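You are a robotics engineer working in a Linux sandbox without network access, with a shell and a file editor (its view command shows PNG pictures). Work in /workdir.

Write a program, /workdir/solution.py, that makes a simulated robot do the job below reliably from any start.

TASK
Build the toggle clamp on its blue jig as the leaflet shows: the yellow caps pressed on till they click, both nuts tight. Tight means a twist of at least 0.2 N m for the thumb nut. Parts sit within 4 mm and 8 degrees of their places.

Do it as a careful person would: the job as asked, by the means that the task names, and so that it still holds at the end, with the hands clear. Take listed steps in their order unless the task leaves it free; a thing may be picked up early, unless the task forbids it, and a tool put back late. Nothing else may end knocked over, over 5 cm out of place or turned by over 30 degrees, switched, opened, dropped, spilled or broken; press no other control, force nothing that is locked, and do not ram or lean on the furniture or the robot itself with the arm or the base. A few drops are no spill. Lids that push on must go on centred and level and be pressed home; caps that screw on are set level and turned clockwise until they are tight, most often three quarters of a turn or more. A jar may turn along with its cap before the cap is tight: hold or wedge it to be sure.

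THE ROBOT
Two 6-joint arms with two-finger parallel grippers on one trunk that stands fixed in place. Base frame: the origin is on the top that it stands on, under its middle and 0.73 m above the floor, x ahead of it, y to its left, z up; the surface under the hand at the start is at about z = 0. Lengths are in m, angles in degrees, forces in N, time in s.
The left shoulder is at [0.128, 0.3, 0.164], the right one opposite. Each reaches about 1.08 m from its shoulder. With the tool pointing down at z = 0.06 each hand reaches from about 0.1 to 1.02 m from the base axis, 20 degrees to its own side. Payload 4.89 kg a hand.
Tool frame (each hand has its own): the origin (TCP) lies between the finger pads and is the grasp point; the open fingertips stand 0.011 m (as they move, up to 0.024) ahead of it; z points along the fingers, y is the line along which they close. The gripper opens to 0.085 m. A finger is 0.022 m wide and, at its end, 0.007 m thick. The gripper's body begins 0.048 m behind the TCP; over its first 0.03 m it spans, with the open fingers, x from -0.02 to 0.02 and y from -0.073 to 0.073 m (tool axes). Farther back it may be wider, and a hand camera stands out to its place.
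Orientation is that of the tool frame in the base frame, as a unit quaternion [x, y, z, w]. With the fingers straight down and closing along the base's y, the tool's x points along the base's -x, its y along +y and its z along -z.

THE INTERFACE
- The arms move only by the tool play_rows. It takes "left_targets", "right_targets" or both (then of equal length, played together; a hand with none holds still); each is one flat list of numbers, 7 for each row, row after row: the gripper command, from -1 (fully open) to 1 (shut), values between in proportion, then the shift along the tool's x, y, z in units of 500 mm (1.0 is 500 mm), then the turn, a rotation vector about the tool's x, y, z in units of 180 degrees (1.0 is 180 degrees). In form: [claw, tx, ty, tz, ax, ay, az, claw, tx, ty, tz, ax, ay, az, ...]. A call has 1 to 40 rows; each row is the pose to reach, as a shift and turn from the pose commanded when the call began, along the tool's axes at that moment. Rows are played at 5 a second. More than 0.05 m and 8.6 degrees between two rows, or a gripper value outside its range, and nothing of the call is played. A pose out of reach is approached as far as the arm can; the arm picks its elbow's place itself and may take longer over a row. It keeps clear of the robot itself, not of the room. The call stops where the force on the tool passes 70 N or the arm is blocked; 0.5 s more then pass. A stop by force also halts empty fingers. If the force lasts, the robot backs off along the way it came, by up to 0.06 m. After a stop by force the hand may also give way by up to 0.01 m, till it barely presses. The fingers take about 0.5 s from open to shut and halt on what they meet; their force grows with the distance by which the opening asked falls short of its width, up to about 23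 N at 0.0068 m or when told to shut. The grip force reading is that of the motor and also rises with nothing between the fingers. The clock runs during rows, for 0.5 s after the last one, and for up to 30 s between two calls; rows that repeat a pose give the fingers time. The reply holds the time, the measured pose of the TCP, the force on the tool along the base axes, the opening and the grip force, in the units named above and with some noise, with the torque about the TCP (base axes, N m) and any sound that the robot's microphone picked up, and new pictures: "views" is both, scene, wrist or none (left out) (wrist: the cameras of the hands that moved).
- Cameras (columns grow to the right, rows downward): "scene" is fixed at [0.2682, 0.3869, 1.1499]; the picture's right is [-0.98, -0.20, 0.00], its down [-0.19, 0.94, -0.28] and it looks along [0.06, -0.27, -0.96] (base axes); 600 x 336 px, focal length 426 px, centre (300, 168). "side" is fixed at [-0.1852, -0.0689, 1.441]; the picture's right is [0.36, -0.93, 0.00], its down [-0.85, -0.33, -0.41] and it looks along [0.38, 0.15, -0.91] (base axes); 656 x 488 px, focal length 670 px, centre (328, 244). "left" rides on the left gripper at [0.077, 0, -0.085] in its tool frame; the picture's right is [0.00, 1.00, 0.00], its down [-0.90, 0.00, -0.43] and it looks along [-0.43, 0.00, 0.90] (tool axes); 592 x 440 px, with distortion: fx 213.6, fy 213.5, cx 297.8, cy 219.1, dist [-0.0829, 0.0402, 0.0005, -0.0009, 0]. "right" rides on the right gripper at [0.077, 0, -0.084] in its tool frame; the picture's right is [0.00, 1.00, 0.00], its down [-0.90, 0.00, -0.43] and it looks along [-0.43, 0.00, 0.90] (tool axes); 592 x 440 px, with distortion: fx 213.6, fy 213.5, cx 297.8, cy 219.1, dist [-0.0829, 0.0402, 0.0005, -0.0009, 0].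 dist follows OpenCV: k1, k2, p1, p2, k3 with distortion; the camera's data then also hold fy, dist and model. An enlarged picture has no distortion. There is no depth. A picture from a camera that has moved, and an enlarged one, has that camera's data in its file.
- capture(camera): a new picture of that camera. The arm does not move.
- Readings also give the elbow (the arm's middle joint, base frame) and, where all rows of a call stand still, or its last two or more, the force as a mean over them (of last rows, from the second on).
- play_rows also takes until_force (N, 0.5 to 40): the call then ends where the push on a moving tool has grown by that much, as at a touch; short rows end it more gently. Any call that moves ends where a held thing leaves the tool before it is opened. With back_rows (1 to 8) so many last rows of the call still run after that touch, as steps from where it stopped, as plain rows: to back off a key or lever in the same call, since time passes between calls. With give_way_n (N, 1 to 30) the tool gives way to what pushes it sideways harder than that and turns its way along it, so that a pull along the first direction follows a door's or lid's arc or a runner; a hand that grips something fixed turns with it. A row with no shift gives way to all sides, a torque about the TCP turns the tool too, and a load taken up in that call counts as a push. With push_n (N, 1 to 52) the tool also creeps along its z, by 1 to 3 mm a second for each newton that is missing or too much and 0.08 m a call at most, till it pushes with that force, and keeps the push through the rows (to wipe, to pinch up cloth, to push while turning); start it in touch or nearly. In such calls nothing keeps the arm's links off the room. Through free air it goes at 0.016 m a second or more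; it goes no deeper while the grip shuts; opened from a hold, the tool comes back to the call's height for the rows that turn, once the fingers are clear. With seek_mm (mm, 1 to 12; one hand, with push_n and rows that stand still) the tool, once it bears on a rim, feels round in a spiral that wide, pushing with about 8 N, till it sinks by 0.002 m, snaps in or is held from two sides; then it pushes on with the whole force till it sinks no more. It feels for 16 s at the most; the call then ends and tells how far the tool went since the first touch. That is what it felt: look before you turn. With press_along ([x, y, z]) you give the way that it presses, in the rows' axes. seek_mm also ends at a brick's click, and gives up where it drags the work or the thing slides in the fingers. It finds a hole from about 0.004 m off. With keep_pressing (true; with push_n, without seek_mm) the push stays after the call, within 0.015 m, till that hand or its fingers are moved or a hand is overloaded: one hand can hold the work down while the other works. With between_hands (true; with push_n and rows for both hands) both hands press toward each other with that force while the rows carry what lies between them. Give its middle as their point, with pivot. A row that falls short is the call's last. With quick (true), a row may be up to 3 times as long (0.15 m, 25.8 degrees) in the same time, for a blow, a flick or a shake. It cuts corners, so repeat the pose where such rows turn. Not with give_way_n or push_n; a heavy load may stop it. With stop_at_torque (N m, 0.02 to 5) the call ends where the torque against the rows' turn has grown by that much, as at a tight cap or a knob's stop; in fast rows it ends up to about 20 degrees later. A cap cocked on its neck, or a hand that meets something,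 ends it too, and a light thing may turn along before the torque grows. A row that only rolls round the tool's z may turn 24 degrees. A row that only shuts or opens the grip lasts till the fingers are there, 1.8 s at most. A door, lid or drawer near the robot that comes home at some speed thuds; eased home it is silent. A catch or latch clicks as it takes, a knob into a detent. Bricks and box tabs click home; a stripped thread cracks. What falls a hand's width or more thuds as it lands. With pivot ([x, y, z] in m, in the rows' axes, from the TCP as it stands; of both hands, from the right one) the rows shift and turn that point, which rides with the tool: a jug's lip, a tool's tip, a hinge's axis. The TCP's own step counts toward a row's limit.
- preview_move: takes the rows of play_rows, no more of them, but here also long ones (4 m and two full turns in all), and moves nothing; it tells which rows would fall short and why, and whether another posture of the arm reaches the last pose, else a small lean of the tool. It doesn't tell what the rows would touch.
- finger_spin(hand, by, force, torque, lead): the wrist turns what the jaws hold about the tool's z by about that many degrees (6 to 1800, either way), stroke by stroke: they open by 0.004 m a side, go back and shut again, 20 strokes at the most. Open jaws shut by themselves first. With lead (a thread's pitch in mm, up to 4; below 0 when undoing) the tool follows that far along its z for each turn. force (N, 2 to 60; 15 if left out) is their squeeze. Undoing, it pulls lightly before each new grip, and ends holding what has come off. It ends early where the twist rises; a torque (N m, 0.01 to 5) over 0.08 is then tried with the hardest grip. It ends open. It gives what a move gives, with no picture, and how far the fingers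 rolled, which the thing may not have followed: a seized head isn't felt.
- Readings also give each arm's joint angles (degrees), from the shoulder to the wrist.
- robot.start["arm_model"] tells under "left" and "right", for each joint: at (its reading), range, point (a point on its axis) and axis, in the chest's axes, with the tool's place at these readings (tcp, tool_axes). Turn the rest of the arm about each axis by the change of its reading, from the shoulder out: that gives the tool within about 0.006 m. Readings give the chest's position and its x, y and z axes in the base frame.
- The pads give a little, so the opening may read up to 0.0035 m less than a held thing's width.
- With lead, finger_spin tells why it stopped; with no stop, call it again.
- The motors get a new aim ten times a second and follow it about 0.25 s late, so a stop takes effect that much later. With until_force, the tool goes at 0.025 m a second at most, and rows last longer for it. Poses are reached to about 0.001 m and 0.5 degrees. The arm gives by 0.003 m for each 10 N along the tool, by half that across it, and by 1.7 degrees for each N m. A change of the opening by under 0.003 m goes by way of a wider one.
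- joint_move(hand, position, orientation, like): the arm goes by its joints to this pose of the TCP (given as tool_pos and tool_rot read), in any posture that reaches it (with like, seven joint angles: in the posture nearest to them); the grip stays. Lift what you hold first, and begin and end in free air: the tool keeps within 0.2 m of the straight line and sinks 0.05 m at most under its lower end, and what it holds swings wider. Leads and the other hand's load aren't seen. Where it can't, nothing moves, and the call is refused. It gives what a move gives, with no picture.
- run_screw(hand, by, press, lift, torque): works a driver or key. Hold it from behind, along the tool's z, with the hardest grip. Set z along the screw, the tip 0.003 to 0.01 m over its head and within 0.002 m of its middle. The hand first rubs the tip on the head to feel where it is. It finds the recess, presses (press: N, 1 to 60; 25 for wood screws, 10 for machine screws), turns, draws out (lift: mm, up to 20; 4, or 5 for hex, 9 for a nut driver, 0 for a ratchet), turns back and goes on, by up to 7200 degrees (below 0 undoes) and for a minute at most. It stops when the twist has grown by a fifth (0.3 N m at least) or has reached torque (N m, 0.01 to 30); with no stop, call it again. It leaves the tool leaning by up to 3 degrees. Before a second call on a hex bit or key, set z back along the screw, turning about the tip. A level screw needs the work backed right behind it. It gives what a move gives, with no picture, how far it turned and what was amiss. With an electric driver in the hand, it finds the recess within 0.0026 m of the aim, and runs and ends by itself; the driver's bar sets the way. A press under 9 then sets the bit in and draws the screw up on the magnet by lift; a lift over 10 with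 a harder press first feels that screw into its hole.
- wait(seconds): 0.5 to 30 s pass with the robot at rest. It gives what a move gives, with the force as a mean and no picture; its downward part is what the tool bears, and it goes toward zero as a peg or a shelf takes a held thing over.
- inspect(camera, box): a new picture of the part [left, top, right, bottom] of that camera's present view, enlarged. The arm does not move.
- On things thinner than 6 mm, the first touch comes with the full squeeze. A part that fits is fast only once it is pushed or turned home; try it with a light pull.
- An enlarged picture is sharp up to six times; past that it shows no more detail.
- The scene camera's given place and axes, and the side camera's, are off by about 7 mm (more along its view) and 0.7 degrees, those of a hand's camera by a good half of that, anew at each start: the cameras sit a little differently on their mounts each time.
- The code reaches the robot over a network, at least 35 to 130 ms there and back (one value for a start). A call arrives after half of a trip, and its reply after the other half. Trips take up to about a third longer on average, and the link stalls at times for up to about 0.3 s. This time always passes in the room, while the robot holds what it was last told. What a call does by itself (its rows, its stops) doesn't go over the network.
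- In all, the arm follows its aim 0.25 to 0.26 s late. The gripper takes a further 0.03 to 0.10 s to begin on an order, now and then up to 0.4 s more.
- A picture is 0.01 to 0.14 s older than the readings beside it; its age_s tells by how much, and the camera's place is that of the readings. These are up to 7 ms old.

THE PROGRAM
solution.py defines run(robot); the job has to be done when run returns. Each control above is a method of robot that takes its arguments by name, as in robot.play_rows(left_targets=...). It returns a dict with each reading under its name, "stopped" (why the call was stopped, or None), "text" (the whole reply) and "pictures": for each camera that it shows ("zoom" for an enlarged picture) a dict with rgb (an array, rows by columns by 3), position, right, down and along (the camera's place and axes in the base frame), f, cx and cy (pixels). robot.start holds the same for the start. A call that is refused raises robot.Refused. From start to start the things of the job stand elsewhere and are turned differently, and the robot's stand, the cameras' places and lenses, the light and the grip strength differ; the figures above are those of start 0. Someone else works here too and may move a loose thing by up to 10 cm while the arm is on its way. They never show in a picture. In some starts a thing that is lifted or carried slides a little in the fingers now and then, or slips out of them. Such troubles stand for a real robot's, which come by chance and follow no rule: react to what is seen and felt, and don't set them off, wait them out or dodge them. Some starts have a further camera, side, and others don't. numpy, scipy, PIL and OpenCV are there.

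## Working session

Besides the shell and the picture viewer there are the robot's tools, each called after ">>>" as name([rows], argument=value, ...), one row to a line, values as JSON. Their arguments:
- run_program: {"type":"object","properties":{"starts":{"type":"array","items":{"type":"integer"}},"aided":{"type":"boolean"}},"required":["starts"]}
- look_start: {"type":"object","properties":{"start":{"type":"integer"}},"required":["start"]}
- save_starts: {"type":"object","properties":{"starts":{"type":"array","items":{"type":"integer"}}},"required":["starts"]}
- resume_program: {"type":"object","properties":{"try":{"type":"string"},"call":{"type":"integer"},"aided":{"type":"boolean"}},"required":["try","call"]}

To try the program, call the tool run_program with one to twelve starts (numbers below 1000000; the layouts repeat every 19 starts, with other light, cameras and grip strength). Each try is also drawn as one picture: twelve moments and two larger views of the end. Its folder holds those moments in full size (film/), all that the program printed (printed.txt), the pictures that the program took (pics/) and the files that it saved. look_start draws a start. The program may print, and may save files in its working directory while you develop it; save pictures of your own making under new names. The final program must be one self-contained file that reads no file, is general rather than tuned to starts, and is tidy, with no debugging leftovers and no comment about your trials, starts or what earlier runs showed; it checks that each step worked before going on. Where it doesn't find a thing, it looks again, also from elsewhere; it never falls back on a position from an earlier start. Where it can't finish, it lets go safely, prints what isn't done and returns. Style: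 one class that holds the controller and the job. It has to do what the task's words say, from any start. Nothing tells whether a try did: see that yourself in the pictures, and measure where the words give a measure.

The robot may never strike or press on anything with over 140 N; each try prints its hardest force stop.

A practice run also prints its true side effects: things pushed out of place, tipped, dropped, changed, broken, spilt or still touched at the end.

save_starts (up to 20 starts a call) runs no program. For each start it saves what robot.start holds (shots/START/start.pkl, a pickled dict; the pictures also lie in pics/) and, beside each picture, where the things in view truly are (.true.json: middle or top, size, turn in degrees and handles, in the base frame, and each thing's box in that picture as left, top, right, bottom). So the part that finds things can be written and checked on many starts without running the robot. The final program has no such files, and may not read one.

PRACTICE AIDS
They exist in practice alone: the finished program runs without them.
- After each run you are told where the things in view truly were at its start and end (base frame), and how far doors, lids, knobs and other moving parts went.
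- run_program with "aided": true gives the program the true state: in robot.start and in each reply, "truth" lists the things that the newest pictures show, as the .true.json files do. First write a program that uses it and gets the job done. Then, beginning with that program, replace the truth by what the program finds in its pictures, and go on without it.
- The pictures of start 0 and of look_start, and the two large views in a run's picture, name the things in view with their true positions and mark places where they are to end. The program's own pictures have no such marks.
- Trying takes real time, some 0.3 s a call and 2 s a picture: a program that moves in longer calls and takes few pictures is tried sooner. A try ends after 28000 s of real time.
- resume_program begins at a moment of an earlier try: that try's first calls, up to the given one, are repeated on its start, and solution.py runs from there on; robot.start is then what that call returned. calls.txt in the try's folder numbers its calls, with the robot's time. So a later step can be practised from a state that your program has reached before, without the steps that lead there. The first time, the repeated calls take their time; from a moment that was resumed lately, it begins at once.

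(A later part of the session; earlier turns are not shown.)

```bash
cd /workdir; sed -n 1,360p dev/p5_job.py
```

```text
# ---------------------------------------------------------------- the job

SIDES = {"left": 1, "right": -1}
OTHER = {"left": "right", "right": "left"}
OPEN = 85
MARGIN, ROBOT_MARGIN = 6.0, 17.0
HOVER = 55
THREAD_PITCH, THREAD_LENGTH, NUT_TORQUE = 1.25, 7.5, 0.32
LENS = shift(77, 0, -85) @ turn(-25.5 * Y) @ turn(90 * Z)
POLE = spheres(((0, 0, 10), (0, 0, 50), 50, 2), ((-20, 0, 100), (48, 0, 100), 32, 3), ((-8, 0, 90), (-170, 0, 740), 28, 22),
               ((-130, -40, 850), (-130, 40, 850), 65, 2))

# The workplace in the jig's frame: raised flats as middle, half size and height, then the walls and the leaflet.
FLATS = [((30, 60.5), (380, 160), BOARD_TOP), ((30, 37.4), (134.4, 96.9), JIG_TOP)]
SIDE_WALL, BACK_WALL, LEAFLET_END, LEAFLET_FOOT = -595, 437, -40, 237

# The leaflet's steps: the part, its height over the jig, how far above that it first meets its pins, and what locates it.
STEPS = [("foot", foot_shape, 0, 9, [("jig", LEFT_STUD), ("jig", RIGHT_STUD)]),
         ("arm", arm_shape, 5, 40, [("foot", LEFT_STUD), ("jig", 0.8 * ARM_END)]),
         ("link", link_shape, 5, 40, [("foot", RIGHT_STUD), ("jig", LINK_PIN)]),
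         ("handle", handle_shape, 15, 19, [("arm", ARM_PIN), ("link", LINK_PIN)]),
         ("left cap", cap_shape, 27, 9, [("arm", ARM_PIN)]),
         ("right cap", cap_shape, 27, 9, [("link", LINK_PIN)]),
         ("strap", strap_shape, 17, 28, [("foot", LEFT_STUD), ("foot", RIGHT_STUD)]),
         ("left nut", nut_shape, 33.5, 11.5, [("foot", LEFT_STUD)]),
         ("right nut", nut_shape, 33.5, 11.5, [("foot", RIGHT_STUD)])]


class ClampBuilder:
    """Finds the kit with the hand cameras and puts the clamp together, part by part."""

    def __init__(self, robot):
        self.robot, self.reading = robot, robot.start
        chest = np.array(robot.start["chest position"])
        self.arm = {hand: arm_figures(robot.start["arm_model"][hand], chest) for hand in SIDES}
        self.aim = {hand: self.tool(hand) for hand in SIDES}
        self.jaws = dict.fromkeys(SIDES, OPEN)
        self.mount = dict.fromkeys(SIDES, np.eye(4))
        self.hand, self.load = "right", None
        self.jig = Record(name="jig", part=jig_shape(), pose=None, fitted=True)
        shapes = {make: make() for _, make, *_ in STEPS}
        self.things = [Record(name=name, part=shapes[make], level=level, rise=rise, anchors=anchors, pose=None, fitted=False)
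                       for name, make, level, rise, anchors in STEPS]
        self.named = {thing.name: thing for thing in [self.jig, *self.things]}
        self.mirages, self.barred, self.snapped = [], [], False

    # ------------------------------------------------------------ moving

    def call(self, control, **arguments):
        reply = getattr(self.robot, control)(**arguments)
        if "left_tool_pos" in reply:
            self.reading = reply
        for sound in re.findall(r"snap|click|pop", str(reply.get("heard"))):
            self.snapped = sound != "pop"
        return reply

    def tool(self, hand=None):
        hand = hand or self.hand
        pose = shift(*1000 * np.array(self.reading[hand + "_tool_pos"]))
        pose[:3, :3] = Rotation.from_quat(self.reading[hand + "_tool_rot"]).as_matrix()
        return pose

    def width(self):
        return 1000 * self.reading[self.hand + "_gripper_width"]

    def rows(self, poses):
        """The poses as the working hand's rows."""
        rows, spin = [], np.zeros(3)
        for pose in poses:
            step = inverse(self.aim[self.hand]) @ pose
            vector = rotation_vector(step)
            spin = min((vector, vector - 360 * unit(vector)), key=lambda other: length(other - spin))
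            rows += [1 - 2 * self.jaws[self.hand] / OPEN, *step[:3, 3] / 500, *spin / 180]
        return {self.hand + "_targets": list(map(float, rows))}

    def reachable(self, poses):
        """Whether the robot itself finds that it can follow the poses."""
        return "short" not in self.call("preview_move", **self.rows(poses[::-1 - len(poses) // 40][::-1]))["text"]

    def play(self, poses, **options):
        """Plays the poses as rows. Returns why the arm stopped early, or None."""
        hand = self.hand
        for first in range(0, len(poses), 20):
            batch = poses[first:first + 20]
            reply = self.call("play_rows", **self.rows(batch), **options)
            stopped = reply["stopped"] or ("out of reach" if "short by" in reply["text"] else None)
            if "row's line" in str(stopped):
                line = [pose for a, b in zip([self.aim[hand], *batch], batch) for pose in [a, *straight(a, b, 0.1)]]
                self.aim[hand] = min(line, key=lambda pose: length((pose - self.tool())[:3, 3]))
            else:
                self.aim[hand] = self.tool() if stopped else batch[-1]
            if self.load and ("left the tool" in str(stopped) or not self.holding(self.load.width)):
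                self.lose_load()
                return "the hand is empty"
            if stopped:
                return stopped
        return None

    def set_jaws(self, opening):
        self.jaws[self.hand] = opening
        self.play([self.aim[self.hand]])

    def parking(self, hand):
        return hand_down(self.arm[hand].base + (320, -135 * SIDES[hand], 440))

    def arm_at(self, hand, tool):
        """An arm as spheres. Where its posture is unknown, its base stands for it."""
        joints = posture(self.arm[hand], tool)
        return np.c_[[self.arm[hand].base], [200]] if joints is None else np.vstack(arm_spheres(self.arm[hand], tool, joints))

    def clearance(self, hand, tool, other_arm):
        """The room that the arm has to spare from itself, the other arm and the furniture; below zero where it can't go."""
        joints = posture(self.arm[hand], tool)
        if joints is None or abs(joints.roll) > 168 or abs(joints.bearing) > 160:
            return -100.0
        inner, middle, outer = arm_spheres(self.arm[hand], tool, joints)
        moving = np.vstack([inner[6:], middle, outer])
        gaps = [min(gap(outer, inner), gap(outer[7:], middle[:11]), gap(moving, other_arm)) - ROBOT_MARGIN,
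                gap(moving, POLE), (moving[:-1, 2] - moving[:-1, 3]).min()]
        if self.load:
            carried = apply(tool @ self.load.held, self.load.thing.part.points[::60])
            gaps.append(gap(np.c_[carried, np.zeros(len(carried))], np.vstack([inner, other_arm, POLE])))
        if self.jig.pose is not None:
            (x, y, _), z, radius = apply(inverse(self.jig.pose), moving[:, :3]).T, moving[:, 2], moving[:, 3]
            leaflet = np.maximum.reduce([0.866 * (LEAFLET_FOOT - y) + 0.5 * z, x - LEAFLET_END, z - 270])
            gaps += [(np.minimum(x - SIDE_WALL, BACK_WALL - y) - radius).min() - 3, (leaflet - radius)[:-1].min()]
        return min(gaps)

    def safe_height(self, tool):
        """The height at which a hand turned like this, and what it holds, pass over everything on the bench."""
        lowest = (gripper_shape(round(self.width())).points @ tool[2, :3]).min()
        if self.load:
            lowest = min(lowest, (apply(self.load.held, self.load.thing.part.points) @ tool[2, :3]).min())
        tops = [apply(pose, part.points)[:, 2].max() for part, pose in self.bodies()]
        return max([58.0, *tops]) + 12 - lowest

    def routes(self, goal):
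        """Lists of poses that lead over the things on the bench to the goal with the arm clear."""
        hand, arm, start = self.hand, self.arm[self.hand], self.aim[self.hand]
        room = functools.partial(self.clearance, hand, other_arm=self.arm_at(OTHER[hand], self.aim[OTHER[hand]]))
        if room(goal) < MARGIN / 2:
            return
        height, least = max(self.safe_height(start), self.safe_height(goal)), min(MARGIN / 2, room(start)) - 2

        def way_out(pose):
            rise = max(0, height - pose[2, 3])
            up = max([shift(z=rise) @ pose, pose @ shift(z=rise / min(pose[2, 2], -0.5))], key=lambda up: min(room(up), 12))
            out = max([up] + [shift(*way) @ up for way in circle((0, 0), 70)[::5]], key=lambda out: min(room(out), 25))
            return [pose] + (straight(pose, up, 30) if rise else []) + (straight(up, out, 35) if out is not up else [])
        leaving, arriving = way_out(start), way_out(goal)[::-1]
        hubs = [hand_down(arm.base + (x, -y * SIDES[hand], z), yaw)
                for x, y, z in ((330, 230, 0), (380, 120, 160), (300, 380, 60)) for yaw in (0, 90, -90)]
        for stops in [[]] + [[hub] for hub in hubs]:
            stops = [leaving[-1], *stops, arriving[0]]
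            poses = leaving[1:] + [pose for a, b in zip(stops, stops[1:]) for pose in sweep(arm, a, b)] + arriving[1:]
            if all(room(pose) > least for pose in poses):
                yield poses

    def travel(self, goal, onward=()):
        """Moves through free air to the goal, if the onward poses are in reach from there. Returns whether it got there."""
        for _ in range(2):
            poses = next((poses for poses in itertools.islice(self.routes(goal), 3) if self.reachable([*poses, *onward])), None)
            if poses is None or self.play(poses + [goal]):
                return False
            error = inverse(goal) @ self.tool()
            if length(error[:3, 3]) < 2.5 and length(rotation_vector(error)) < 1:
                # The arm lands with some scatter, so one reading corrects the commanded pose only in part.
                self.aim[self.hand] = goal @ shift(*0.3 * error[:3, 3]) @ turn(0.3 * rotation_vector(error))
                return True
            self.aim[self.hand] = self.tool()
        return False

    def glide(self, goal, step=10.0, **options):
        """A short straight move. Returns why the arm stopped early, or None."""
        return self.play(straight(self.aim[self.hand], goal, step), **options)

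    def park(self):
        goal = self.parking(self.hand)
        return length((self.aim[self.hand] - goal)[:3, 3]) < 20 or self.travel(goal)

    def use(self, hand):
        """Makes this the working hand, with the other one parked."""
        self.hand = OTHER[hand]
        if not self.park():
            raise RuntimeError(f"the {self.hand} arm could not be parked")
        self.hand = hand

    # ------------------------------------------------------------ the bench

    def ground(self, points, grow=0.0):
        """The height of the table, the board or the jig under the points."""
        local = apply(inverse(self.jig.pose), points)[:, :2]
        return np.max([top * (np.abs(local - middle) < np.add(half, grow)).all(1) for middle, half, top in FLATS], axis=0)

    def bodies(self, but=None):
        """The shape and pose of each thing that is known to lie on the bench."""
        return [(thing.part, thing.pose) for thing in self.named.values() if thing.pose is not None and thing is not but]

    def surroundings(self, point, but):
        """Points on the ground and on the other things round a point."""
        grid = np.c_[np.mgrid[-150:151:3, -150:151:3].reshape(2, -1).T + point[:2], np.zeros(101 ** 2)]
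        grid[:, 2] = self.ground(grid, 2.5)
        things = np.vstack([apply(pose, part.points) for part, pose in self.bodies(but)])
        things = things[(things[:, 2] > self.ground(things) + 1) & (np.abs(things - point) < 150).all(1)]
        return Record(ground=grid, things=things)

    def overlaps(self, thing, pose):
        """Whether the part would take up the room of another one, whose pose is only roughly known while it is loose."""
        points, middle = apply(pose, thing.part.points[::1 + len(thing.part.points) // 200]), apply(pose, thing.part.centre)
        for other in self.things:
            if other is not thing and other.pose is not None \
                    and length(apply(other.pose, other.part.centre) - middle) < other.part.radius + thing.part.radius:
                gaps = cdist(points, apply(other.pose, other.part.points)).min(1)
                if (gaps < 2.5).mean() > 0.5 or not other.fitted and (gaps < 5).mean() > 0.35:
                    return True
        return False

    def seat(self, thing):
        """Where the part belongs, by the parts that locate it."""
        found = np.array([apply(self.named[host].pose, flat(point)) for host, point in thing.anchors])
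        drawn = np.array([flat(point) for _, point in thing.anchors]) * (len(found) > 1)
        yaw = heading(found[-1] - found[0]) - heading(drawn[-1] - drawn[0])
        return shift(*found.mean(0)[:2], JIG_TOP + thing.level) @ turn(yaw * Z) @ shift(*-drawn.mean(0))

    # ------------------------------------------------------------ looking

    def look(self, point, radius):
        """An enlarged picture of the room round a point."""
        lens, tool = self.robot.start["pictures"][self.hand], self.tool()
        local, size = apply(inverse(tool @ LENS), point), np.array(lens["rgb"].shape[1::-1])
        half = size / size[1] * np.clip(lens["f"] * radius / local[2], size[1] / 12, size[1] / 2)
        middle = np.clip(local[:2] / local[2] * lens["f"] + (lens["cx"], lens["cy"]), half, size - half)
        box = np.r_[middle - half, middle + half].round().tolist()
        picture = self.call("inspect", camera=self.hand, box=box)["pictures"]["zoom"]
        axes = Rotation.from_matrix(np.c_[picture["right"], picture["down"], picture["along"]])
        tool[:3, :3] = axes.as_matrix() @ LENS[:3, :3].T
        return Record(rgb=picture["rgb"], f=picture["f"], centre=np.array([picture["cx"], picture["cy"]]) - 0.5, cache={},
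                      nominal=tool @ LENS, camera=tool @ LENS @ self.mount[self.hand], tool=tool,
                      gripper=gripper_shape(round(self.width())))

    def look_from(self, point, radius, distance, yaw, pitch=0):
        """Looks at a point from this side, or from the nearest that the hand can take. Returns the view, or None."""
        back = shift(0.18 * distance - LENS[0, 3], 0, -distance - LENS[2, 3])
        for aside, lean in itertools.product((0, 30, -30, 180, 60, -60, 90, -90, 135, -135), (0, -15, 15)):
            if self.travel(hand_down(point, yaw + aside, pitch + lean) @ back):
                return self.look(point, radius)
        return None

    def find_jig(self):
        jig = self.jig.part
        for hand, point in (("right", (330, 0, 0)), ("left", (330, 200, 0)), ("right", (330, -250, 0)), ("right", (450, 0, 0))):
            self.use(hand)
            view = self.look_from(point, 400, 420, 0)
            poses = [refine(jig, pose, [view], (8, 6, 4, 3, 2, 2), (20, 20, 3, 0.5, 0.5, 10))
                     for pose in (match_outline(view, jig, np.eye(4), BOARD_TOP, 4, 4) if view else [])]
            for pose in sorted(poses, key=lambda pose: -likeness(jig, pose, view))[:1]:
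                if likeness(jig, pose, view) > 0.4:
                    return shift(*pose[:2, 3], JIG_TOP) @ turn(heading(pose[:3, 0]) * Z)
        raise RuntimeError("the jig was not found")

    def survey(self, nudge=(0, 0)):
        """Views of the working hand's side of the bench."""
        side, ahead = SIDES[self.hand], heading(self.jig.pose[:3, 1])
        points = [apply(self.jig.pose, (30 - side * out + nudge[0], 35 + nudge[1], -20)) for out in (30, 190, 350)]
        views = [self.look_from(point, 215, 370, ahead + 90 * side) for point in points]
        return [view for view in views if view]

    def calibrate(self, far_views):
        """Learns how the working hand's camera sits on its mount, from views of the jig."""
        jig, ahead = self.jig, heading(self.jig.pose[:3, 1])
        views = [self.look_from(apply(jig.pose, (x, y, 0)), 90, 195, ahead + yaw * SIDES[self.hand], pitch)
                 for x, y, yaw, pitch in ((30, 50, 140, -10), (-10, 30, 60, 12), (30, 20, 0, -25), (70, 50, -70, 12))]
        views = [view for view in views if view]
        if len(views) >= 3:
            jig.pose, self.mount[self.hand] = calibrate_camera(jig.part, jig.pose, views + far_views)
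        if len(views) < 3 or min(edge_support(jig.part, jig.pose, view) for view in views) < 0.4:
            raise RuntimeError(f"the {self.hand} camera's views of the jig don't agree")

    def sightings(self, part, view, rests, cell):
        """Rough poses at which the view seems to show the part, each set on the ground."""
        poses = [pose for rest in rests for pose in match_outline(view, part, rest, BOARD_TOP / 2, cell, 3)]
        clouds = [apply(pose, part.points) for pose in poses]
        return [toward_camera(view, part, pose, np.median(self.ground(points)) - points[:, 2].min())
                for pose, points in zip(poses, clouds)]

    def misfit(self, part, pose):
        """How far a part would have to rise (or sink, below zero) to lie on the ground. On the jig it may lie higher."""
        points = apply(pose, part.points)
        sunk, afloat = (self.ground(points, -3) - points[:, 2]).max(), (points[:, 2] - self.ground(points, 3)).min()
        return max(0.0, sunk) - max(0.0, afloat) * (self.ground(points).max() < JIG_TOP)

    def credit(self, thing, pose, views):
        """How well the views bear out this pose of a loose part, and whether the part could lie like that."""
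        part, others = thing.part, [(other.part, other.pose) for other in self.things if other.fitted]
        if self.overlaps(thing, pose):
            return 0.0
        doubt = 1 + (self.misfit(part, pose) / (12 if len(views) == 1 else 5)) ** 2
        return np.mean([likeness(part, pose, view, others) for view in views]) / doubt

    def search(self, thing, views):
        """The likeliest pose of a loose part in wide views, or None."""
        part, best, best_score = thing.part, None, 0.35
        for rests in (part.rests[:1], part.rests[1:]):
            for view in views if best_score < 0.62 else []:
                key = part.name, rests[0].tobytes()
                if key not in view.cache:
                    view.cache[key] = [refine(part, pose, [view], (4, 3, 2, 1.5, 1, 1), (10, 10, 3, 10, 10, 10))
                                       for pose in self.sightings(part, view, rests, 2.5)]
                for pose in view.cache[key]:
                    refuted = sum(seen is part and length(apply(pose, part.centre) - at) < 25 for seen, at in self.mirages)
                    score = self.credit(thing, pose, [view]) * 0.7 ** refuted
                    if score > best_score:
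                        best, best_score = toward_camera(view, part, pose, self.misfit(part, pose)), score
        return best

    def take_stock(self, views):
        """Finds all loose parts anew, the large ones first."""
        loose = [thing for thing in self.things if not thing.fitted]
        for thing in loose:
            thing.pose = None
        for thing in sorted(loose, key=lambda thing: ("handle", "foot", "arm", "link", "nut", "cap", "strap").index(thing.part.name)):
            thing.pose = self.search(thing, views)

    def best_fit(self, thing, poses, views):
        """Fits a loose part from each of the poses and from their look-alikes. Returns the best pose and its credit."""
        part, others = thing.part, [(other.part, other.pose) for other in self.things if other.fitted]

        def best_of(starts):
            fits = [refine(part, pose, views, (5, 4, 3, 2, 1.5, 1, 0.7, 0.5), (10, 10, 5, 15, 15, 15), others) for pose in starts]
            return max(((pose, self.credit(thing, pose, views)) for pose in fits), key=lambda fit: fit[1])
        pose, _ = best_of(poses)
        middle = apply(pose, part.centre)
        turns = [0 * Z, 180 * Z, 180 * pose[:3, 0], 12 * X, -12 * X, 12 * Y, -12 * Y]
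        return best_of([turn(vector, middle) @ pose for vector in turns])

    def examine(self, thing):
        """Looks closely at where a loose part was last seen. Returns the view if the part is there."""
        part, middle = thing.part, apply(thing.pose, thing.part.centre)
        plan = self.plan(thing)
        nearest = min(SIDES, key=lambda hand: abs(length((middle - self.arm[hand].base)[:2]) - 450) - 150 * (hand == self.hand))
        self.use(plan.hand if plan else nearest)
        yaw = heading(-plan.pick[:3, 0]) if plan else 0
        now = heading(-self.aim[self.hand][:3, 0])
        view = self.look_from(middle, part.radius + 35, 170 + part.radius, yaw + np.copysign(100, wrap(now - yaw)), -12)
        if view is None:
            return None
        pose, score = self.best_fit(thing, [thing.pose], [view])
        if score < 0.7:
            pose, score = self.best_fit(thing, [pose, *self.sightings(part, view, part.rests, 1.5)], [view])
        if score < 0.42:
            self.mirages.append((part, middle))
            return None
        thing.pose = toward_camera(view, part, pose, self.misfit(part, pose))
        return view

    def locate(self, thing):
        """Finds a loose part: where it was, then round there, then all over the bench. Returns a close view of it."""
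        for attempt in range(5):
```

```bash
cd /workdir; sed -n 360,680p dev/p5_job.py
```

```text
        for attempt in range(5):
            if attempt == 1 and thing.pose is not None:
                view = self.look_from(apply(thing.pose, thing.part.centre), 190, 330, heading(-self.aim[self.hand][:3, 0]))
                thing.pose = self.search(thing, [view] if view else [])
            elif attempt:
                views = []
                for hand in (self.hand, OTHER[self.hand]):
                    self.use(hand)
                    views += self.survey([(0, 0), (0, 0), (70, -70), (-70, 50)][attempt - 1])
                self.take_stock(views)
            view = self.examine(thing) if thing.pose is not None else None
            if view:
                return view
        raise RuntimeError(f"the {thing.name} was not found")

    # ------------------------------------------------------------ planning

    def hand_cost(self, hand, tool, width, around):
        """How awkward it is to have the hand there with its jaws round this width; infinite where it can't be."""
        lean = angle_between(tool[:3, 2], -Z)
        if lean > 58 or any(by == hand and length((pose - tool)[:3, 3]) < 12 and length(rotation_vector(inverse(pose) @ tool)) < 20
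                            for by, pose in self.barred):
            return np.inf
        other_arm = self.arm_at(OTHER[hand], self.parking(OTHER[hand]))
        room = min(self.clearance(hand, tool @ shift(z=-back), other_arm) for back in (0, HOVER, 90))
        if room < MARGIN:
            return np.inf
        floor, things = (hand_gap(apply(inverse(tool), points), width, width + 7) for points in (around.ground, around.things))
        if min(floor, things) < 0.8:
            return np.inf
        return lean / 10 + max(0, 30 - room) ** 2 / 50 + max(0, 5 - things)

    def handiest(self, hand, part, pose, way, around):
        """The best tool pose for holding a part at this pose in this way, and its cost."""
        tools = [variant @ inverse(way.held) for variant in alike(part, pose)]
        costs = [self.hand_cost(hand, tool, way.width, around) + abs(wrap(heading(-tool[:3, 0]) - heading(-self.aim[hand][:3, 0]))) / 200
                 for tool in tools]
        return tools[np.argmin(costs)], min(costs)

    def plan(self, thing):
        """The best way to pick a part up: so that the same hand can fit it, else so that it can be laid down better."""
        part, seat = thing.part, self.seat(thing)
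        here, there = (self.surroundings(apply(pose, part.centre), thing) for pose in (thing.pose, seat))
        best = Record(cost=np.inf)
        for fitting in (True, False):
            for way, hand in itertools.product(holds(part, fitting), SIDES):
                cost = way.cost + 2 * (hand != self.hand)
                if cost < best.cost:
                    pick, picking = self.handiest(hand, part, thing.pose, way, here)
                    cost += picking
                if cost < best.cost:
                    cost += self.handiest(hand, part, seat, way, there)[1] if fitting else set_upright(part, way)[1]
                if cost < best.cost:
                    best = Record(cost=cost, hand=hand, pick=pick, width=way.width, fits=fitting)
            if np.isfinite(best.cost):
                return best
        return None

    def free_spots(self, part):
        """Points on the board, the roomiest and nearest first."""
        spots = apply(self.jig.pose, [(30 + side * out, y, BOARD_TOP - JIG_TOP)
                                      for side in (1, -1) for out in range(190, 320, 30) for y in range(-30, 160, 30)])
        taken = np.vstack([apply(pose, body.points[::10]) for body, pose in self.bodies()])
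        room = cdist(spots[:, :2], taken[:, :2]).min(1) - part.radius
        way = np.linalg.norm((spots - self.aim[self.hand][:3, 3])[:, :2], axis=1)
        return spots[np.argsort(way / 25 - np.minimum(room, 45))][:20]

    # ------------------------------------------------------------ handling

    def holding(self, width):
        return abs(self.width() - width + 1) < 4

    def lose_load(self):
        """Notes that the part has left the fingers, and where to look for it first."""
        load, self.load, self.jaws[self.hand] = self.load, None, OPEN
        part, pose = load.thing.part, self.tool() @ load.held
        for place in (load.origin, self.seat(load.thing)):
            if length((apply(pose, part.centre) - apply(place, part.centre))[:2]) < 40:
                load.thing.pose = place
                return
        points = apply(pose, part.points)
        load.thing.pose = shift(z=(self.ground(points) - points[:, 2]).max()) @ pose

    def pick(self, thing):
        """Finds a loose part and grips it. Returns whether it is in the hand and can be fitted as it is held."""
        part, views, steady = thing.part, [self.locate(thing)], False
        for _ in range(12):
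            plan = self.plan(thing)
            if plan is None:
                break
            self.use(plan.hand)
            above = plan.pick @ shift(z=-HOVER)
            step = inverse(self.aim[self.hand]) @ above
            if steady and length(step[:3, 3]) < 15 and length(rotation_vector(step)) < 20 and self.reachable([above, plan.pick]):
                return self.grasp(thing, plan) and plan.fits
            if not self.travel(above, [plan.pick]):
                self.barred.append((plan.hand, plan.pick))
                continue
            views = [*views[-2:], self.look(apply(thing.pose, part.centre), part.radius + 12)]
            pose, score = self.best_fit(thing, [thing.pose], views)
            if min(score, self.credit(thing, pose, views[-1:])) < 0.38:
                break
            thing.pose, steady = pose, True
        return False

    def grasp(self, thing, plan):
        above, near = plan.pick @ shift(z=-HOVER), plan.pick @ shift(z=-18)
        around = self.surroundings(plan.pick[:3, 3], thing)
        points = apply(inverse(plan.pick), np.vstack([around.ground, around.things]))
        spare = next((spare for spare in (18, 14, 10) if hand_gap(points, plan.width, plan.width + spare) > 0.8), 7)
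        self.jaws[self.hand] = min(OPEN, plan.width + spare)
        self.glide(above)
        self.play(straight(above, near, 10) + straight(near, plan.pick, 2), until_force=4)
        if length((self.aim[self.hand] - plan.pick)[:3, 3]) < 2.5:
            self.set_jaws(0)
            if self.holding(plan.width):
                held = inverse(self.tool()) @ thing.pose
                held[1, 3] = (inverse(plan.pick) @ thing.pose)[1, 3]
                self.load, thing.pose = Record(thing=thing, width=plan.width, held=held, origin=thing.pose), None
                return True
        self.release(plan.width + spare)
        return False

    def release(self, opening):
        """Opens the jaws a little and draws the hand away."""
        self.load = None
        self.set_jaws(min(OPEN, opening))
        self.glide(shift(z=45) @ self.aim[self.hand])
        self.jaws[self.hand] = OPEN
        self.glide(shift(z=15) @ self.aim[self.hand])

    def put_down(self):
        """Lays the held part on a free spot of the board, as upright as the hold allows."""
        load, thing = self.load, self.load.thing
        self.travel(placed_at(self.aim[self.hand], (*self.aim[self.hand][:2, 3], self.safe_height(self.aim[self.hand]))))
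        if self.load:
            self.check_load()
        lying = set_upright(thing.part, load)[0]
        for spot in self.free_spots(thing.part):
            around, now = self.surroundings(spot, thing), heading(-self.aim[self.hand][:3, 0])
            tools = [shift(*spot) @ turn(yaw * Z) @ lying @ inverse(load.held) for yaw in range(0, 360, 30)]
            costs = [self.hand_cost(self.hand, tool, load.width, around) + abs(wrap(heading(-tool[:3, 0]) - now)) / 200
                     for tool in tools]
            tool = tools[np.argmin(costs)]
            if self.load and np.isfinite(min(costs)) and self.travel(shift(z=20) @ tool):
                self.glide(tool, 1.5, until_force=3)
                thing.pose = shift(*spot) @ turn(heading((tool @ load.held)[:3, 0]) * Z) @ shift(*-thing.part.centre * (1, 1, 0))
                self.release(load.width + 12)
            if self.load is None:
                return
        raise RuntimeError(f"there is no place to put the {thing.name} down")

    def check_load(self):
        """Measures how the part lies in the hand. Returns whether it was seen there."""
        load, part, others = self.load, self.load.thing.part, self.bodies()
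        view = self.look(apply(self.tool() @ load.held, part.centre), part.radius + 8)

        def fitted(slip):
            pose = view.tool @ slip @ load.held
            for reaches in ((3, 2, 1.5), (1, 0.7, 0.5)):
                pose = refine(part, pose, [view], reaches, (1, 1, 1, 2, 2, 2), others)
            return pose, likeness(part, pose, view, others)
        pose, score = fitted(np.eye(4))
        if score < 0.6:
            slips = [shift(x, 0, z) @ turn(pitch * Y, (0, 0, 18))
                     for x, z, pitch in itertools.product((0, -5, 5), (0, 5), (0, -10, 10, -22, 22))]
            slid, slid_score = max(map(fitted, slips), key=lambda fit: fit[1])
            if slid_score > score + 0.08:
                pose, score = slid, slid_score
        if score > 0.3:
            load.held = inverse(view.tool) @ pose
        return score > 0.3

    # ------------------------------------------------------------ fitting

    def fit(self, thing):
        """Carries the held part to its seat and makes it fast there. Returns whether that was done."""
        part, seat, load = thing.part, self.seat(thing), self.load
        around, up = self.surroundings(apply(seat, part.centre), thing), shift(z=thing.rise + 7)
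        for _ in range(2):
            goal, cost = self.handiest(self.hand, part, seat, load, around)
            if not (np.isfinite(cost) and self.travel(up @ goal) and self.check_load()):
                return False
            goal = min((variant @ inverse(load.held) for variant in alike(part, seat)),
                       key=lambda tool: length(rotation_vector(inverse(goal) @ tool)))
            if not self.fits_as_held(goal, around) or self.glide(up @ goal):
                return False
            self.snapped = False
            if self.insert(thing, goal) and (part.name != "cap" or self.press_home()):
                return self.screw_on(thing) if part.name == "nut" else self.let_go(thing)
            if not self.load or self.glide(shift(z=(up @ goal - self.aim[self.hand])[2, 3]) @ self.aim[self.hand], 5):
                return False
        return False

    def fits_as_held(self, goal, around):
        """Whether the hand has room at the goal, however the part has shifted in it. A nut must lie on the tool's axis."""
        load = self.load
        if load.thing.part.name == "nut" and (length(apply(load.held, load.thing.part.centre)[:2]) > 1.6
                                              or angle_between(load.held[:3, 2], -Z) > 5):
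            return False
        return (angle_between(goal[:3, 2], -Z) < 45
                and hand_gap(apply(inverse(goal), np.vstack([around.ground, around.things])), load.width, load.width + 4) > -1)

    def insert(self, thing, goal):
        """Lowers the held part over its pins, feeling for them if it meets a rim. Returns whether it got all the way."""
        allowed = {"nut": THREAD_LENGTH + 1, "cap": 3.5}.get(thing.part.name, 1.8)
        heights = np.r_[np.arange(thing.rise + 3, thing.rise - 6, -1), np.arange(thing.rise - 6, 3, -2.5), np.arange(3, -2.1, -1)]
        for feeling in (False, True):
            if feeling:
                self.play([self.aim[self.hand]] * 3, push_n=10, seek_mm=3, press_along=(-self.aim[self.hand][2, :3]).tolist())
                self.aim[self.hand] = self.tool()
                goal = placed_at(goal, (*self.tool()[:2, 3], goal[2, 3]))
            below = heights[heights < self.aim[self.hand][2, 3] - goal[2, 3]]
            if self.load:
                self.play([shift(z=z) @ goal for z in np.unique(below)[::-1]], until_force=8)
            if not self.load or self.tool()[2, 3] - goal[2, 3] < allowed:
                break
        return bool(self.load) and self.tool()[2, 3] - goal[2, 3] < allowed

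    def press_home(self):
        """Presses the held cap down, a little harder each time, till it clicks."""
        for force in (12, 16, 21):
            if self.load and not self.snapped:
                self.glide(shift(z=-2 - force / 2.5) @ self.aim[self.hand], 0.7, until_force=force)
        return self.snapped

    def spin(self, degrees):
        """Turns the nut between the fingers, clockwise from above. Returns whether the twist rose to the full torque."""
        reply = self.call("finger_spin", hand=self.hand, by=degrees, lead=np.copysign(THREAD_PITCH, degrees), torque=NUT_TORQUE)
        self.aim[self.hand], self.jaws[self.hand] = self.tool(), self.width()
        return "torque asked for" in str(reply["stopped"])

    def screw_on(self, thing):
        """Runs the nut down its stud till it is tight on the strap. A nut that won't go down is taken off again."""
        part, seat, load, height = thing.part, self.seat(thing), self.load, THREAD_LENGTH
        self.load = None
        for degrees in (360, 1440, 720, 720):
            tight = self.spin(degrees)
            expected = max(0, height - THREAD_PITCH * degrees / 360)
            view = self.look(apply(seat, part.centre), 30)
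            fits = [refine(part, shift(z=z) @ seat, [view], (2, 1.5, 1, 0.7, 0.5), (0.4, 0.4, 5, 0.5, 0.5, 1))
                    for z in (expected, (expected + height) / 2, height)]
            thing.pose = max(fits, key=lambda pose: likeness(part, pose, view))
            height = thing.pose[2, 3] - seat[2, 3]
            if likeness(part, thing.pose, view) < 0.4 or height > expected + 3 or tight:
                break
            grip = (*thing.pose[:2, 3], thing.pose[2, 3] + 6.5 + tip_reach(load.width))
            self.glide(hand_down(grip, heading(-self.aim[self.hand][:3, 0])))
        if not (tight and height < 2):
            self.spin(-1800)
            if not self.holding(load.width):
                self.spin(-900)
            if not self.holding(load.width):
                raise RuntimeError(f"the {thing.name} could be neither tightened nor taken off")
            self.load, self.jaws[self.hand], thing.pose = load, 0, None
            return False
        self.release(load.width + 10)
        thing.fitted = True
        return True

    def let_go(self, thing):
        """Leaves the part in its seat. Returns whether it is seen to sit there, at once or from another side."""
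        part, seat = thing.part, self.seat(thing)
        self.release(self.width() + 8)
        middle, others = apply(seat, part.centre), self.bodies(thing)
        views = [self.look(middle, part.radius + 8)]
        for aside in (90, -180, None):
            thing.pose = refine(part, seat, views, (3, 2, 1.5, 1, 0.7, 0.5), (3, 3, 3, 3, 3, 3), others)
            if apart(part, thing.pose, seat) < 2.5 and np.mean([likeness(part, thing.pose, view, others) for view in views]) > 0.4:
                thing.pose = refine(part, seat, views, (1.5, 1, 0.7, 0.5), (1, 1, 0.01, 0.01, 0.01, 1), others)
                thing.fitted = True
                break
            if aside:
                view = self.look_from(middle, part.radius + 15, 150 + part.radius, heading(-self.aim[self.hand][:3, 0]) + aside, -12)
                views += [view] if view else []
        return thing.fitted

    # ------------------------------------------------------------ the whole job

    def prepare(self):
        self.jig.pose, views = self.find_jig(), []
        for hand in (self.hand, OTHER[self.hand]):
            self.use(hand)
            far_views = self.survey()
            self.calibrate(far_views)
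            views += far_views
        self.take_stock(views)

    def build(self, thing):
        for _ in range(8):
            if self.pick(thing) and self.fit(thing):
                return
            if self.load:
                self.put_down()
        raise RuntimeError(f"the {thing.name} could not be fitted")

    def clear_hands(self):
        if self.load:
            self.put_down()
        self.use(OTHER[self.hand])

    def run(self):
        try:
            self.prepare()
            for thing in self.things:
                self.build(thing)
        except (RuntimeError, self.robot.Refused) as trouble:
            print(f"Stopped: {trouble}.")
        try:
            self.clear_hands()
        except (RuntimeError, self.robot.Refused) as trouble:
            print(f"The hands are not clear: {trouble}.")
        missing = [thing.name for thing in self.things if not thing.fitted]
        print("Not done: " + ", ".join(missing) + "." if missing else "The clamp is built: both caps clicked, both nuts are tight.")
```

```bash
cd /workdir; cat dev/t_dev.py dev/t_full.py dev/t_survey.py dev/o_bench.py dev/off.py dev/v.py dev/mkstate.py dev/build.sh dev/o_plan.py
```

```text
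import pickle, time, builtins, os
np.set_printoptions(suppress=True, precision=2, linewidth=200)
_log = open('log.txt', 'w')
def print(*a):
    builtins.print(*a, file=_log, flush=True)
def pstr(part, pose):
    return 'None' if pose is None else f"{apply(pose, part.centre).round(1)} y{heading(pose[:3, 0]):.1f} t{angle_between(pose[:3, 2], Z):.1f}"
class Dev(ClampBuilder):
    def __init__(self, robot):
        super().__init__(robot); self.log = []; self.n = 0; self.states = {}
    def look(self, point, radius):
        import sys
        v = super().look(point, radius); v.opening = round(self.width()); v.hand = self.hand
        f = sys._getframe(1); f = f.f_back if f.f_code.co_name == 'look_from' else f
        v.tag = f.f_code.co_name; v.call = self.n; v.index = len(self.log); v.fits = []
        v.state = {t.name: t.pose for t in self.named.values()}; v.held = self.load and (self.load.thing.name, self.load.held)
        for old in self.log[-40:-12]: old.cache.clear()
        self.log.append(v); return v
    def call(self, control, **k):
        r = super().call(control, **k); self.n += 1; m = re.search(r'\(row.*?degrees', r.get('text', '')); self.why = control[:4] + (m[0] if m else '')
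        if m and control == 'play_rows': print(f'   [{self.n}] SHORT', m[0])
        if 'seek_mm' in k: print(f'   [{self.n}] SEEK', r['text'][-300:].split('head pan')[-1].replace('\n', ' | '))
        if r.get('stopped') and "row's line" not in r['stopped'] and 'torque asked' not in r['stopped']: print(f'   [{self.n}] STOP', control, r['stopped'][:110])
        for line in r.get('text', '').split('\n'):
            if 'sound' in line or 'heard' in line: print(f'   [{self.n}] SOUND', line)
        return r
    def travel(self, goal, onward=()):
        n = self.n; had = self.load; ok = super().travel(goal, onward)
        if not ok and self.n > n and self.load is had: print(f'   [{self.n}] travel failed', self.hand, goal[:3, 3], round(heading(-goal[:3, 0])), self.tool()[:3, 3], self.why)
        return ok
    def best_fit(self, thing, poses, views):
        p, s = super().best_fit(thing, poses, views); views[-1].fits.append((thing.name, p))
        print(f'   [{self.n}] fit v{views[-1].index} {views[-1].tag}', thing.name, len(poses), pstr(thing.part, p), f'{s:.2f}', np.array([likeness(thing.part, p, v) for v in views]))
        return p, s
    def take_stock(self, views):
        super().take_stock(views)
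        print('stock', '; '.join(f'{t.name} {pstr(t.part, t.pose)}' for t in self.things if not t.fitted))
    def grasp(self, thing, plan):
        ok = super().grasp(thing, plan)
        print(f'   [{self.n}] grasp', thing.name, self.hand, f'fits {plan.fits} cost {plan.cost:.1f} yaw {heading(-plan.pick[:3, 0]):.0f} lean {angle_between(plan.pick[:3, 2], -Z):.0f} w {self.width():.1f}', ok)
        return ok
    def check_load(self):
        h = self.load.held; ok = super().check_load(); v = self.log[-1]; part = self.load.thing.part
        v.fits.append((self.load.thing.name, v.tool @ self.load.held))
        print(f'   [{self.n}] load v{v.index}', ok, f'{likeness(part, v.tool @ self.load.held, v, self.bodies()):.2f}', apply(self.load.held, part.centre) - apply(h, part.centre), rotation_vector(self.load.held @ inverse(h)), f'w {self.width():.1f}')
        return ok
    def let_go(self, thing):
        seat = self.seat(thing); n = len(self.log); ok = super().let_go(thing); part = thing.part
        p = refine(part, seat, self.log[n:], (3, 2, 1.5, 1, 0.7, 0.5), (3, 3, 3, 3, 3, 3), self.bodies(thing))
        for v in self.log[n:]: v.fits.append((thing.name, p))
        print(f'   [{self.n}] verified v{n}+{len(self.log) - n - 1}', thing.name, ok, f'apart {apart(part, p, seat):.1f}', np.array([likeness(part, p, v, self.bodies(thing)) for v in self.log[n:]]), (thing.pose - seat)[:3, 3]); return ok
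    def insert(self, thing, goal):
        n = self.n; ok = super().insert(thing, goal)
        print(f'   [{self.n}] insert', thing.name, ok, 'calls', self.n - n, (self.tool() - goal)[:3, 3], self.reading[self.hand + '_contact_force']); return ok
    def spin(self, degrees):
        ok = super().spin(degrees)
        print(f'   [{self.n}] spin', degrees, ok, self.reading.get('fingers rolled'), self.tool()[:3, 3], f'w {self.width():.1f}'); return ok
    def screw_on(self, thing):
        seat = self.seat(thing); ok = super().screw_on(thing)
        print(f'   [{self.n}] screwed', thing.name, ok, thing.pose is not None and (thing.pose - seat)[:3, 3]); return ok
    def lose_load(self):
        t = self.load.thing; super().lose_load(); print(f'   [{self.n}] LOST', t.name, self.tool()[:3, 3], pstr(t.part, t.pose))
    def put_down(self):
        t = self.load.thing; super().put_down(); print(f'   [{self.n}] PUT DOWN', t.name, pstr(t.part, t.pose))
    def fits_as_held(self, goal, around):
        ok = super().fits_as_held(goal, around)
        if not ok: print('   NOT AS HELD', apply(self.load.held, self.load.thing.part.centre), angle_between(goal[:3, 2], -Z))
        return ok
    def plan(self, thing):
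        p = super().plan(thing)
        if p is None: print('   NO PLAN', thing.name, pstr(thing.part, thing.pose))
        return p
    def snapshot(self):
        self.states[self.n] = dict(aim=dict(self.aim), jaws=dict(self.jaws), mount=dict(self.mount), hand=self.hand, things={t.name: (t.pose, t.fitted) for t in self.named.values()})
    def restore(self, st):
        self.aim, self.jaws, self.mount, self.hand = st['aim'], st['jaws'], st['mount'], st['hand']
        for n, (p, f) in st['things'].items(): self.named[n].pose, self.named[n].fitted = p, f
    def build(self, thing):
        self.snapshot(); print(f'[{self.n}] t={self.reading["clock"]} real={time.time() - T0:.0f} == {thing.name}'); super().build(thing)
    def dump(self):
        keys = 'f centre nominal camera tool opening hand tag call index fits state held'.split()
        pickle.dump(dict(views=[dict(rgb=cv2.imencode('.png', v.rgb)[1], **{k: getattr(v, k) for k in keys}) for v in self.log], jig=self.jig.pose, states=self.states,
            start={'arm_model': self.robot.start['arm_model'], 'chest position': self.robot.start['chest position'], 'pictures': {h: {k: self.robot.start['pictures'][h][k] for k in ('f', 'cx', 'cy')} for h in SIDES}}), open('views.pkl', 'wb'))
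T0 = time.time()
def run(robot):
    b = Dev(robot)
    try: b.run()
    except Exception:
        import traceback; print(traceback.format_exc()); raise
    finally: b.snapshot(); print('end', b.n, b.reading['clock'], round(time.time() - T0)); b.dump()
def run(robot):
    b = Dev(robot); b.take_stock = lambda views: None
    try: b.prepare()
    except RuntimeError as e: print('FAILED', e)
    finally:
        import resource
        b.snapshot(); print('end', b.n, b.reading['clock'], round(time.time() - T0), 'cpu', time.process_time(), 'rss', resource.getrusage(0).ru_maxrss // 1000); b.dump()
from off import *
import resource, multiprocessing as mp
cv2.setNumThreads(1)
def one(s):
    d=load(f'../tmp/survey{s}.pkl' if isinstance(s,int) else f'../runs/{s}/views.pkl'); n=s if isinstance(s,int) else int(s.split('start')[1])
    b=ClampBuilder(Record(start=pickle.load(open(f'../shots/{n%19}/start.pkl','rb')))); b.jig.pose=d['jig']
    views=[v for v in d['views'][:16] if v.tag=='survey']; d=None
    t0=time.time(); b.take_stock(views); out=f'{s}: {time.time()-t0:.0f}s {resource.getrusage(0).ru_maxrss//1000}MB'; T=truth(n); sc=[]
    for t in b.things:
        if t.pose is None: out+=f' [{t.name} MISSING]'; continue
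        c=apply(t.pose,t.part.centre); tr=min((x for x in T if x[0]==t.part.name),key=lambda x:length(x[1]-c))
        e=length(tr[1]-c); dy=abs((heading(t.pose[:3,0])-tr[2]+t.part.period/2)%t.part.period-t.part.period/2) if t.part.period else 0; tl=angle_between(t.pose[:3,2],Z)
        k=max(b.credit(t,t.pose,[v]) for v in views); sc.append(k)
        if e>6 or (dy>8 and tr[3]<45) or abs(tl-tr[3])>10: out+=f' [{t.name} e{e:.0f} yaw{dy:.0f} tilt{tl:.0f}/{tr[3]} k{k:.2f}'+(f' at {c.round()}]' if e>30 else ']')
    pickle.dump(({t.name:t.pose for t in b.things},b.jig.pose),open(f'../tmp/stock{s}.pkl','wb'))
    return out+f' min {min(sc):.2f}'
if __name__=='__main__':
    L=[int(a) if a.isdigit() else a for a in sys.argv[1:]] or list(range(19))
    with mp.Pool(2,maxtasksperchild=1) as p:
        for o in p.imap(one,L): print(o,flush=True)
import sys; sys.path.insert(0,'/workdir/dev')
from lib import *
import pickle, glob, json, time
np.set_printoptions(suppress=True,precision=2,linewidth=220)
def load(path):
    d=pickle.load(open(path,'rb')); vs=[]
    for v in d['views']:
        v=dict(v); v['rgb']=cv2.imdecode(v['rgb'],1); vs.append(Record(cache={},gripper=gripper_shape(v['opening']),**v))
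    d['views']=vs; return d
def draw(view,items=(),k=2,others=()):
    im=cv2.resize(view.rgb,None,fx=k,fy=k,interpolation=cv2.INTER_CUBIC)
    cols=[(255,0,255),(0,255,0),(0,255,255),(255,128,0),(255,0,0)]
    for i,(part,pose) in enumerate(items):
        e=visible_edges(view,part,pose,others)[0]
        if len(e)==0: continue
        for p in project(view,apply(pose,e[:,:3]))[0]:
            q=(p+0.5)*k-0.5
            cv2.circle(im,(int(round(q[0]*16)),int(round(q[1]*16))),12,cols[i%5],-1,cv2.LINE_AA,4)
    return im
def sheet(ims,out,ncols,w=None):
    h=max(i.shape[0] for i in ims); ww=max(i.shape[1] for i in ims)
    ims=[np.pad(i,((0,h-i.shape[0]),(0,ww-i.shape[1]),(0,0))) for i in ims]
    while len(ims)%ncols: ims.append(np.zeros_like(ims[0]))
    m=np.vstack([np.hstack(ims[i:i+ncols]) for i in range(0,len(ims),ncols)])
    if w: m=cv2.resize(m,None,fx=w/m.shape[1],fy=w/m.shape[1],interpolation=cv2.INTER_AREA)
    cv2.imwrite(out,m[...,::-1])
def truth(s):
    seen={}
    for f in glob.glob(f'/workdir/shots/{s%19}/pics/*.true.json'):
        for t in json.load(open(f))['things']: seen[(t['name'],tuple(t['centre']))]=t
    return [(n.split()[-1],1000*np.array(c),t['yaw'],t['tilt']) for (n,c),t in seen.items()]
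PARTS={p.name:p for p in (foot_shape(),arm_shape(),link_shape(),handle_shape(),strap_shape(),cap_shape(),nut_shape())}
# usage: v.py run idx,idx,... [ncols] [overlay 0/1]
from off import *
d=load(f'/workdir/runs/{sys.argv[1]}/views.pkl'); idx=[int(i) for i in sys.argv[2].split(',')]
nc=int(sys.argv[3]) if len(sys.argv)>3 else 3; ov=int(sys.argv[4]) if len(sys.argv)>4 else 1
ims=[]
for i in idx:
    v=d['views'][i]; im=draw(v,[(PARTS[n.split()[-1]],p) for n,p in v.fits[-1:] if p is not None and ov],k=1)
    cv2.putText(im,f'{i} {v.tag}',(5,18),0,0.6,(255,0,0),2); ims.append(im)
sheet(ims,'/workdir/tmp/v.png',nc,w=min(1500,592*nc))
import sys,pickle,base64,numpy as np
d=pickle.load(open(f'/workdir/runs/{sys.argv[1]}/views.pkl','rb'))
print(sorted(d['states']),file=sys.stderr)
n=int(sys.argv[2]); s=int(sys.argv[1].split('start')[1].split('_')[0])
st=d.get('start')
if st is None:
    st=pickle.load(open(f'/workdir/shots/{s}/start.pkl','rb'))
    st={'arm_model':st['arm_model'],'chest position':st['chest position'],'pictures':{h:{k:st['pictures'][h][k] for k in ('f','cx','cy')} for h in ('left','right')}}
open('/workdir/dev/t_state.py','w').write(f"""import base64
STATE, START = pickle.loads(base64.b64decode({base64.b64encode(pickle.dumps((d['states'][n],st)))!r}))
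def resumed(robot):
    class Wrap:
        def __getattr__(self, k): return getattr(robot, k)
    w = Wrap(); w.start = dict(robot.wait(seconds=0.5)); w.start.update(START)
    for p in w.start['pictures'].values(): p['rgb'] = np.zeros((440, 592, 3), np.uint8)
    b = Dev(w); b.restore(STATE); b.n = {n} + 1
    return b
""")
#!/bin/sh
cd /workdir
cat dev/p1_geom.py dev/p2_parts.py dev/p3_vision.py dev/p4_reach.py dev/p5_job.py > dev/lib.py
cat dev/lib.py "$@" > solution.py
python3 -c "import ast;ast.parse(open('/workdir/solution.py').read())"
from off import *
for s in map(int,sys.argv[1:]):
    d=load(f'../tmp/survey{s}.pkl'); b=ClampBuilder(Record(start=pickle.load(open(f'../shots/{s}/start.pkl','rb')))); b.jig.pose=d['jig']
    t0=time.time(); b.take_stock([v for v in d['views'] if v.tag=='survey']); print(s,'stock',round(time.time()-t0))
    for t in b.things:
        t0=time.time(); p=b.plan(t) if t.pose is not None else None
        print('  ',t.name,t.pose is not None and (apply(t.pose,t.part.centre).round(),round(angle_between(t.pose[:3,2],Z))),p and (p.hand,round(p.cost,1),round(heading(-p.pick[:3,0])),round(angle_between(p.pick[:3,2],-Z))),f'{time.time()-t0:.1f}s')
        t.pose=b.seat(t); t.fitted=True
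```

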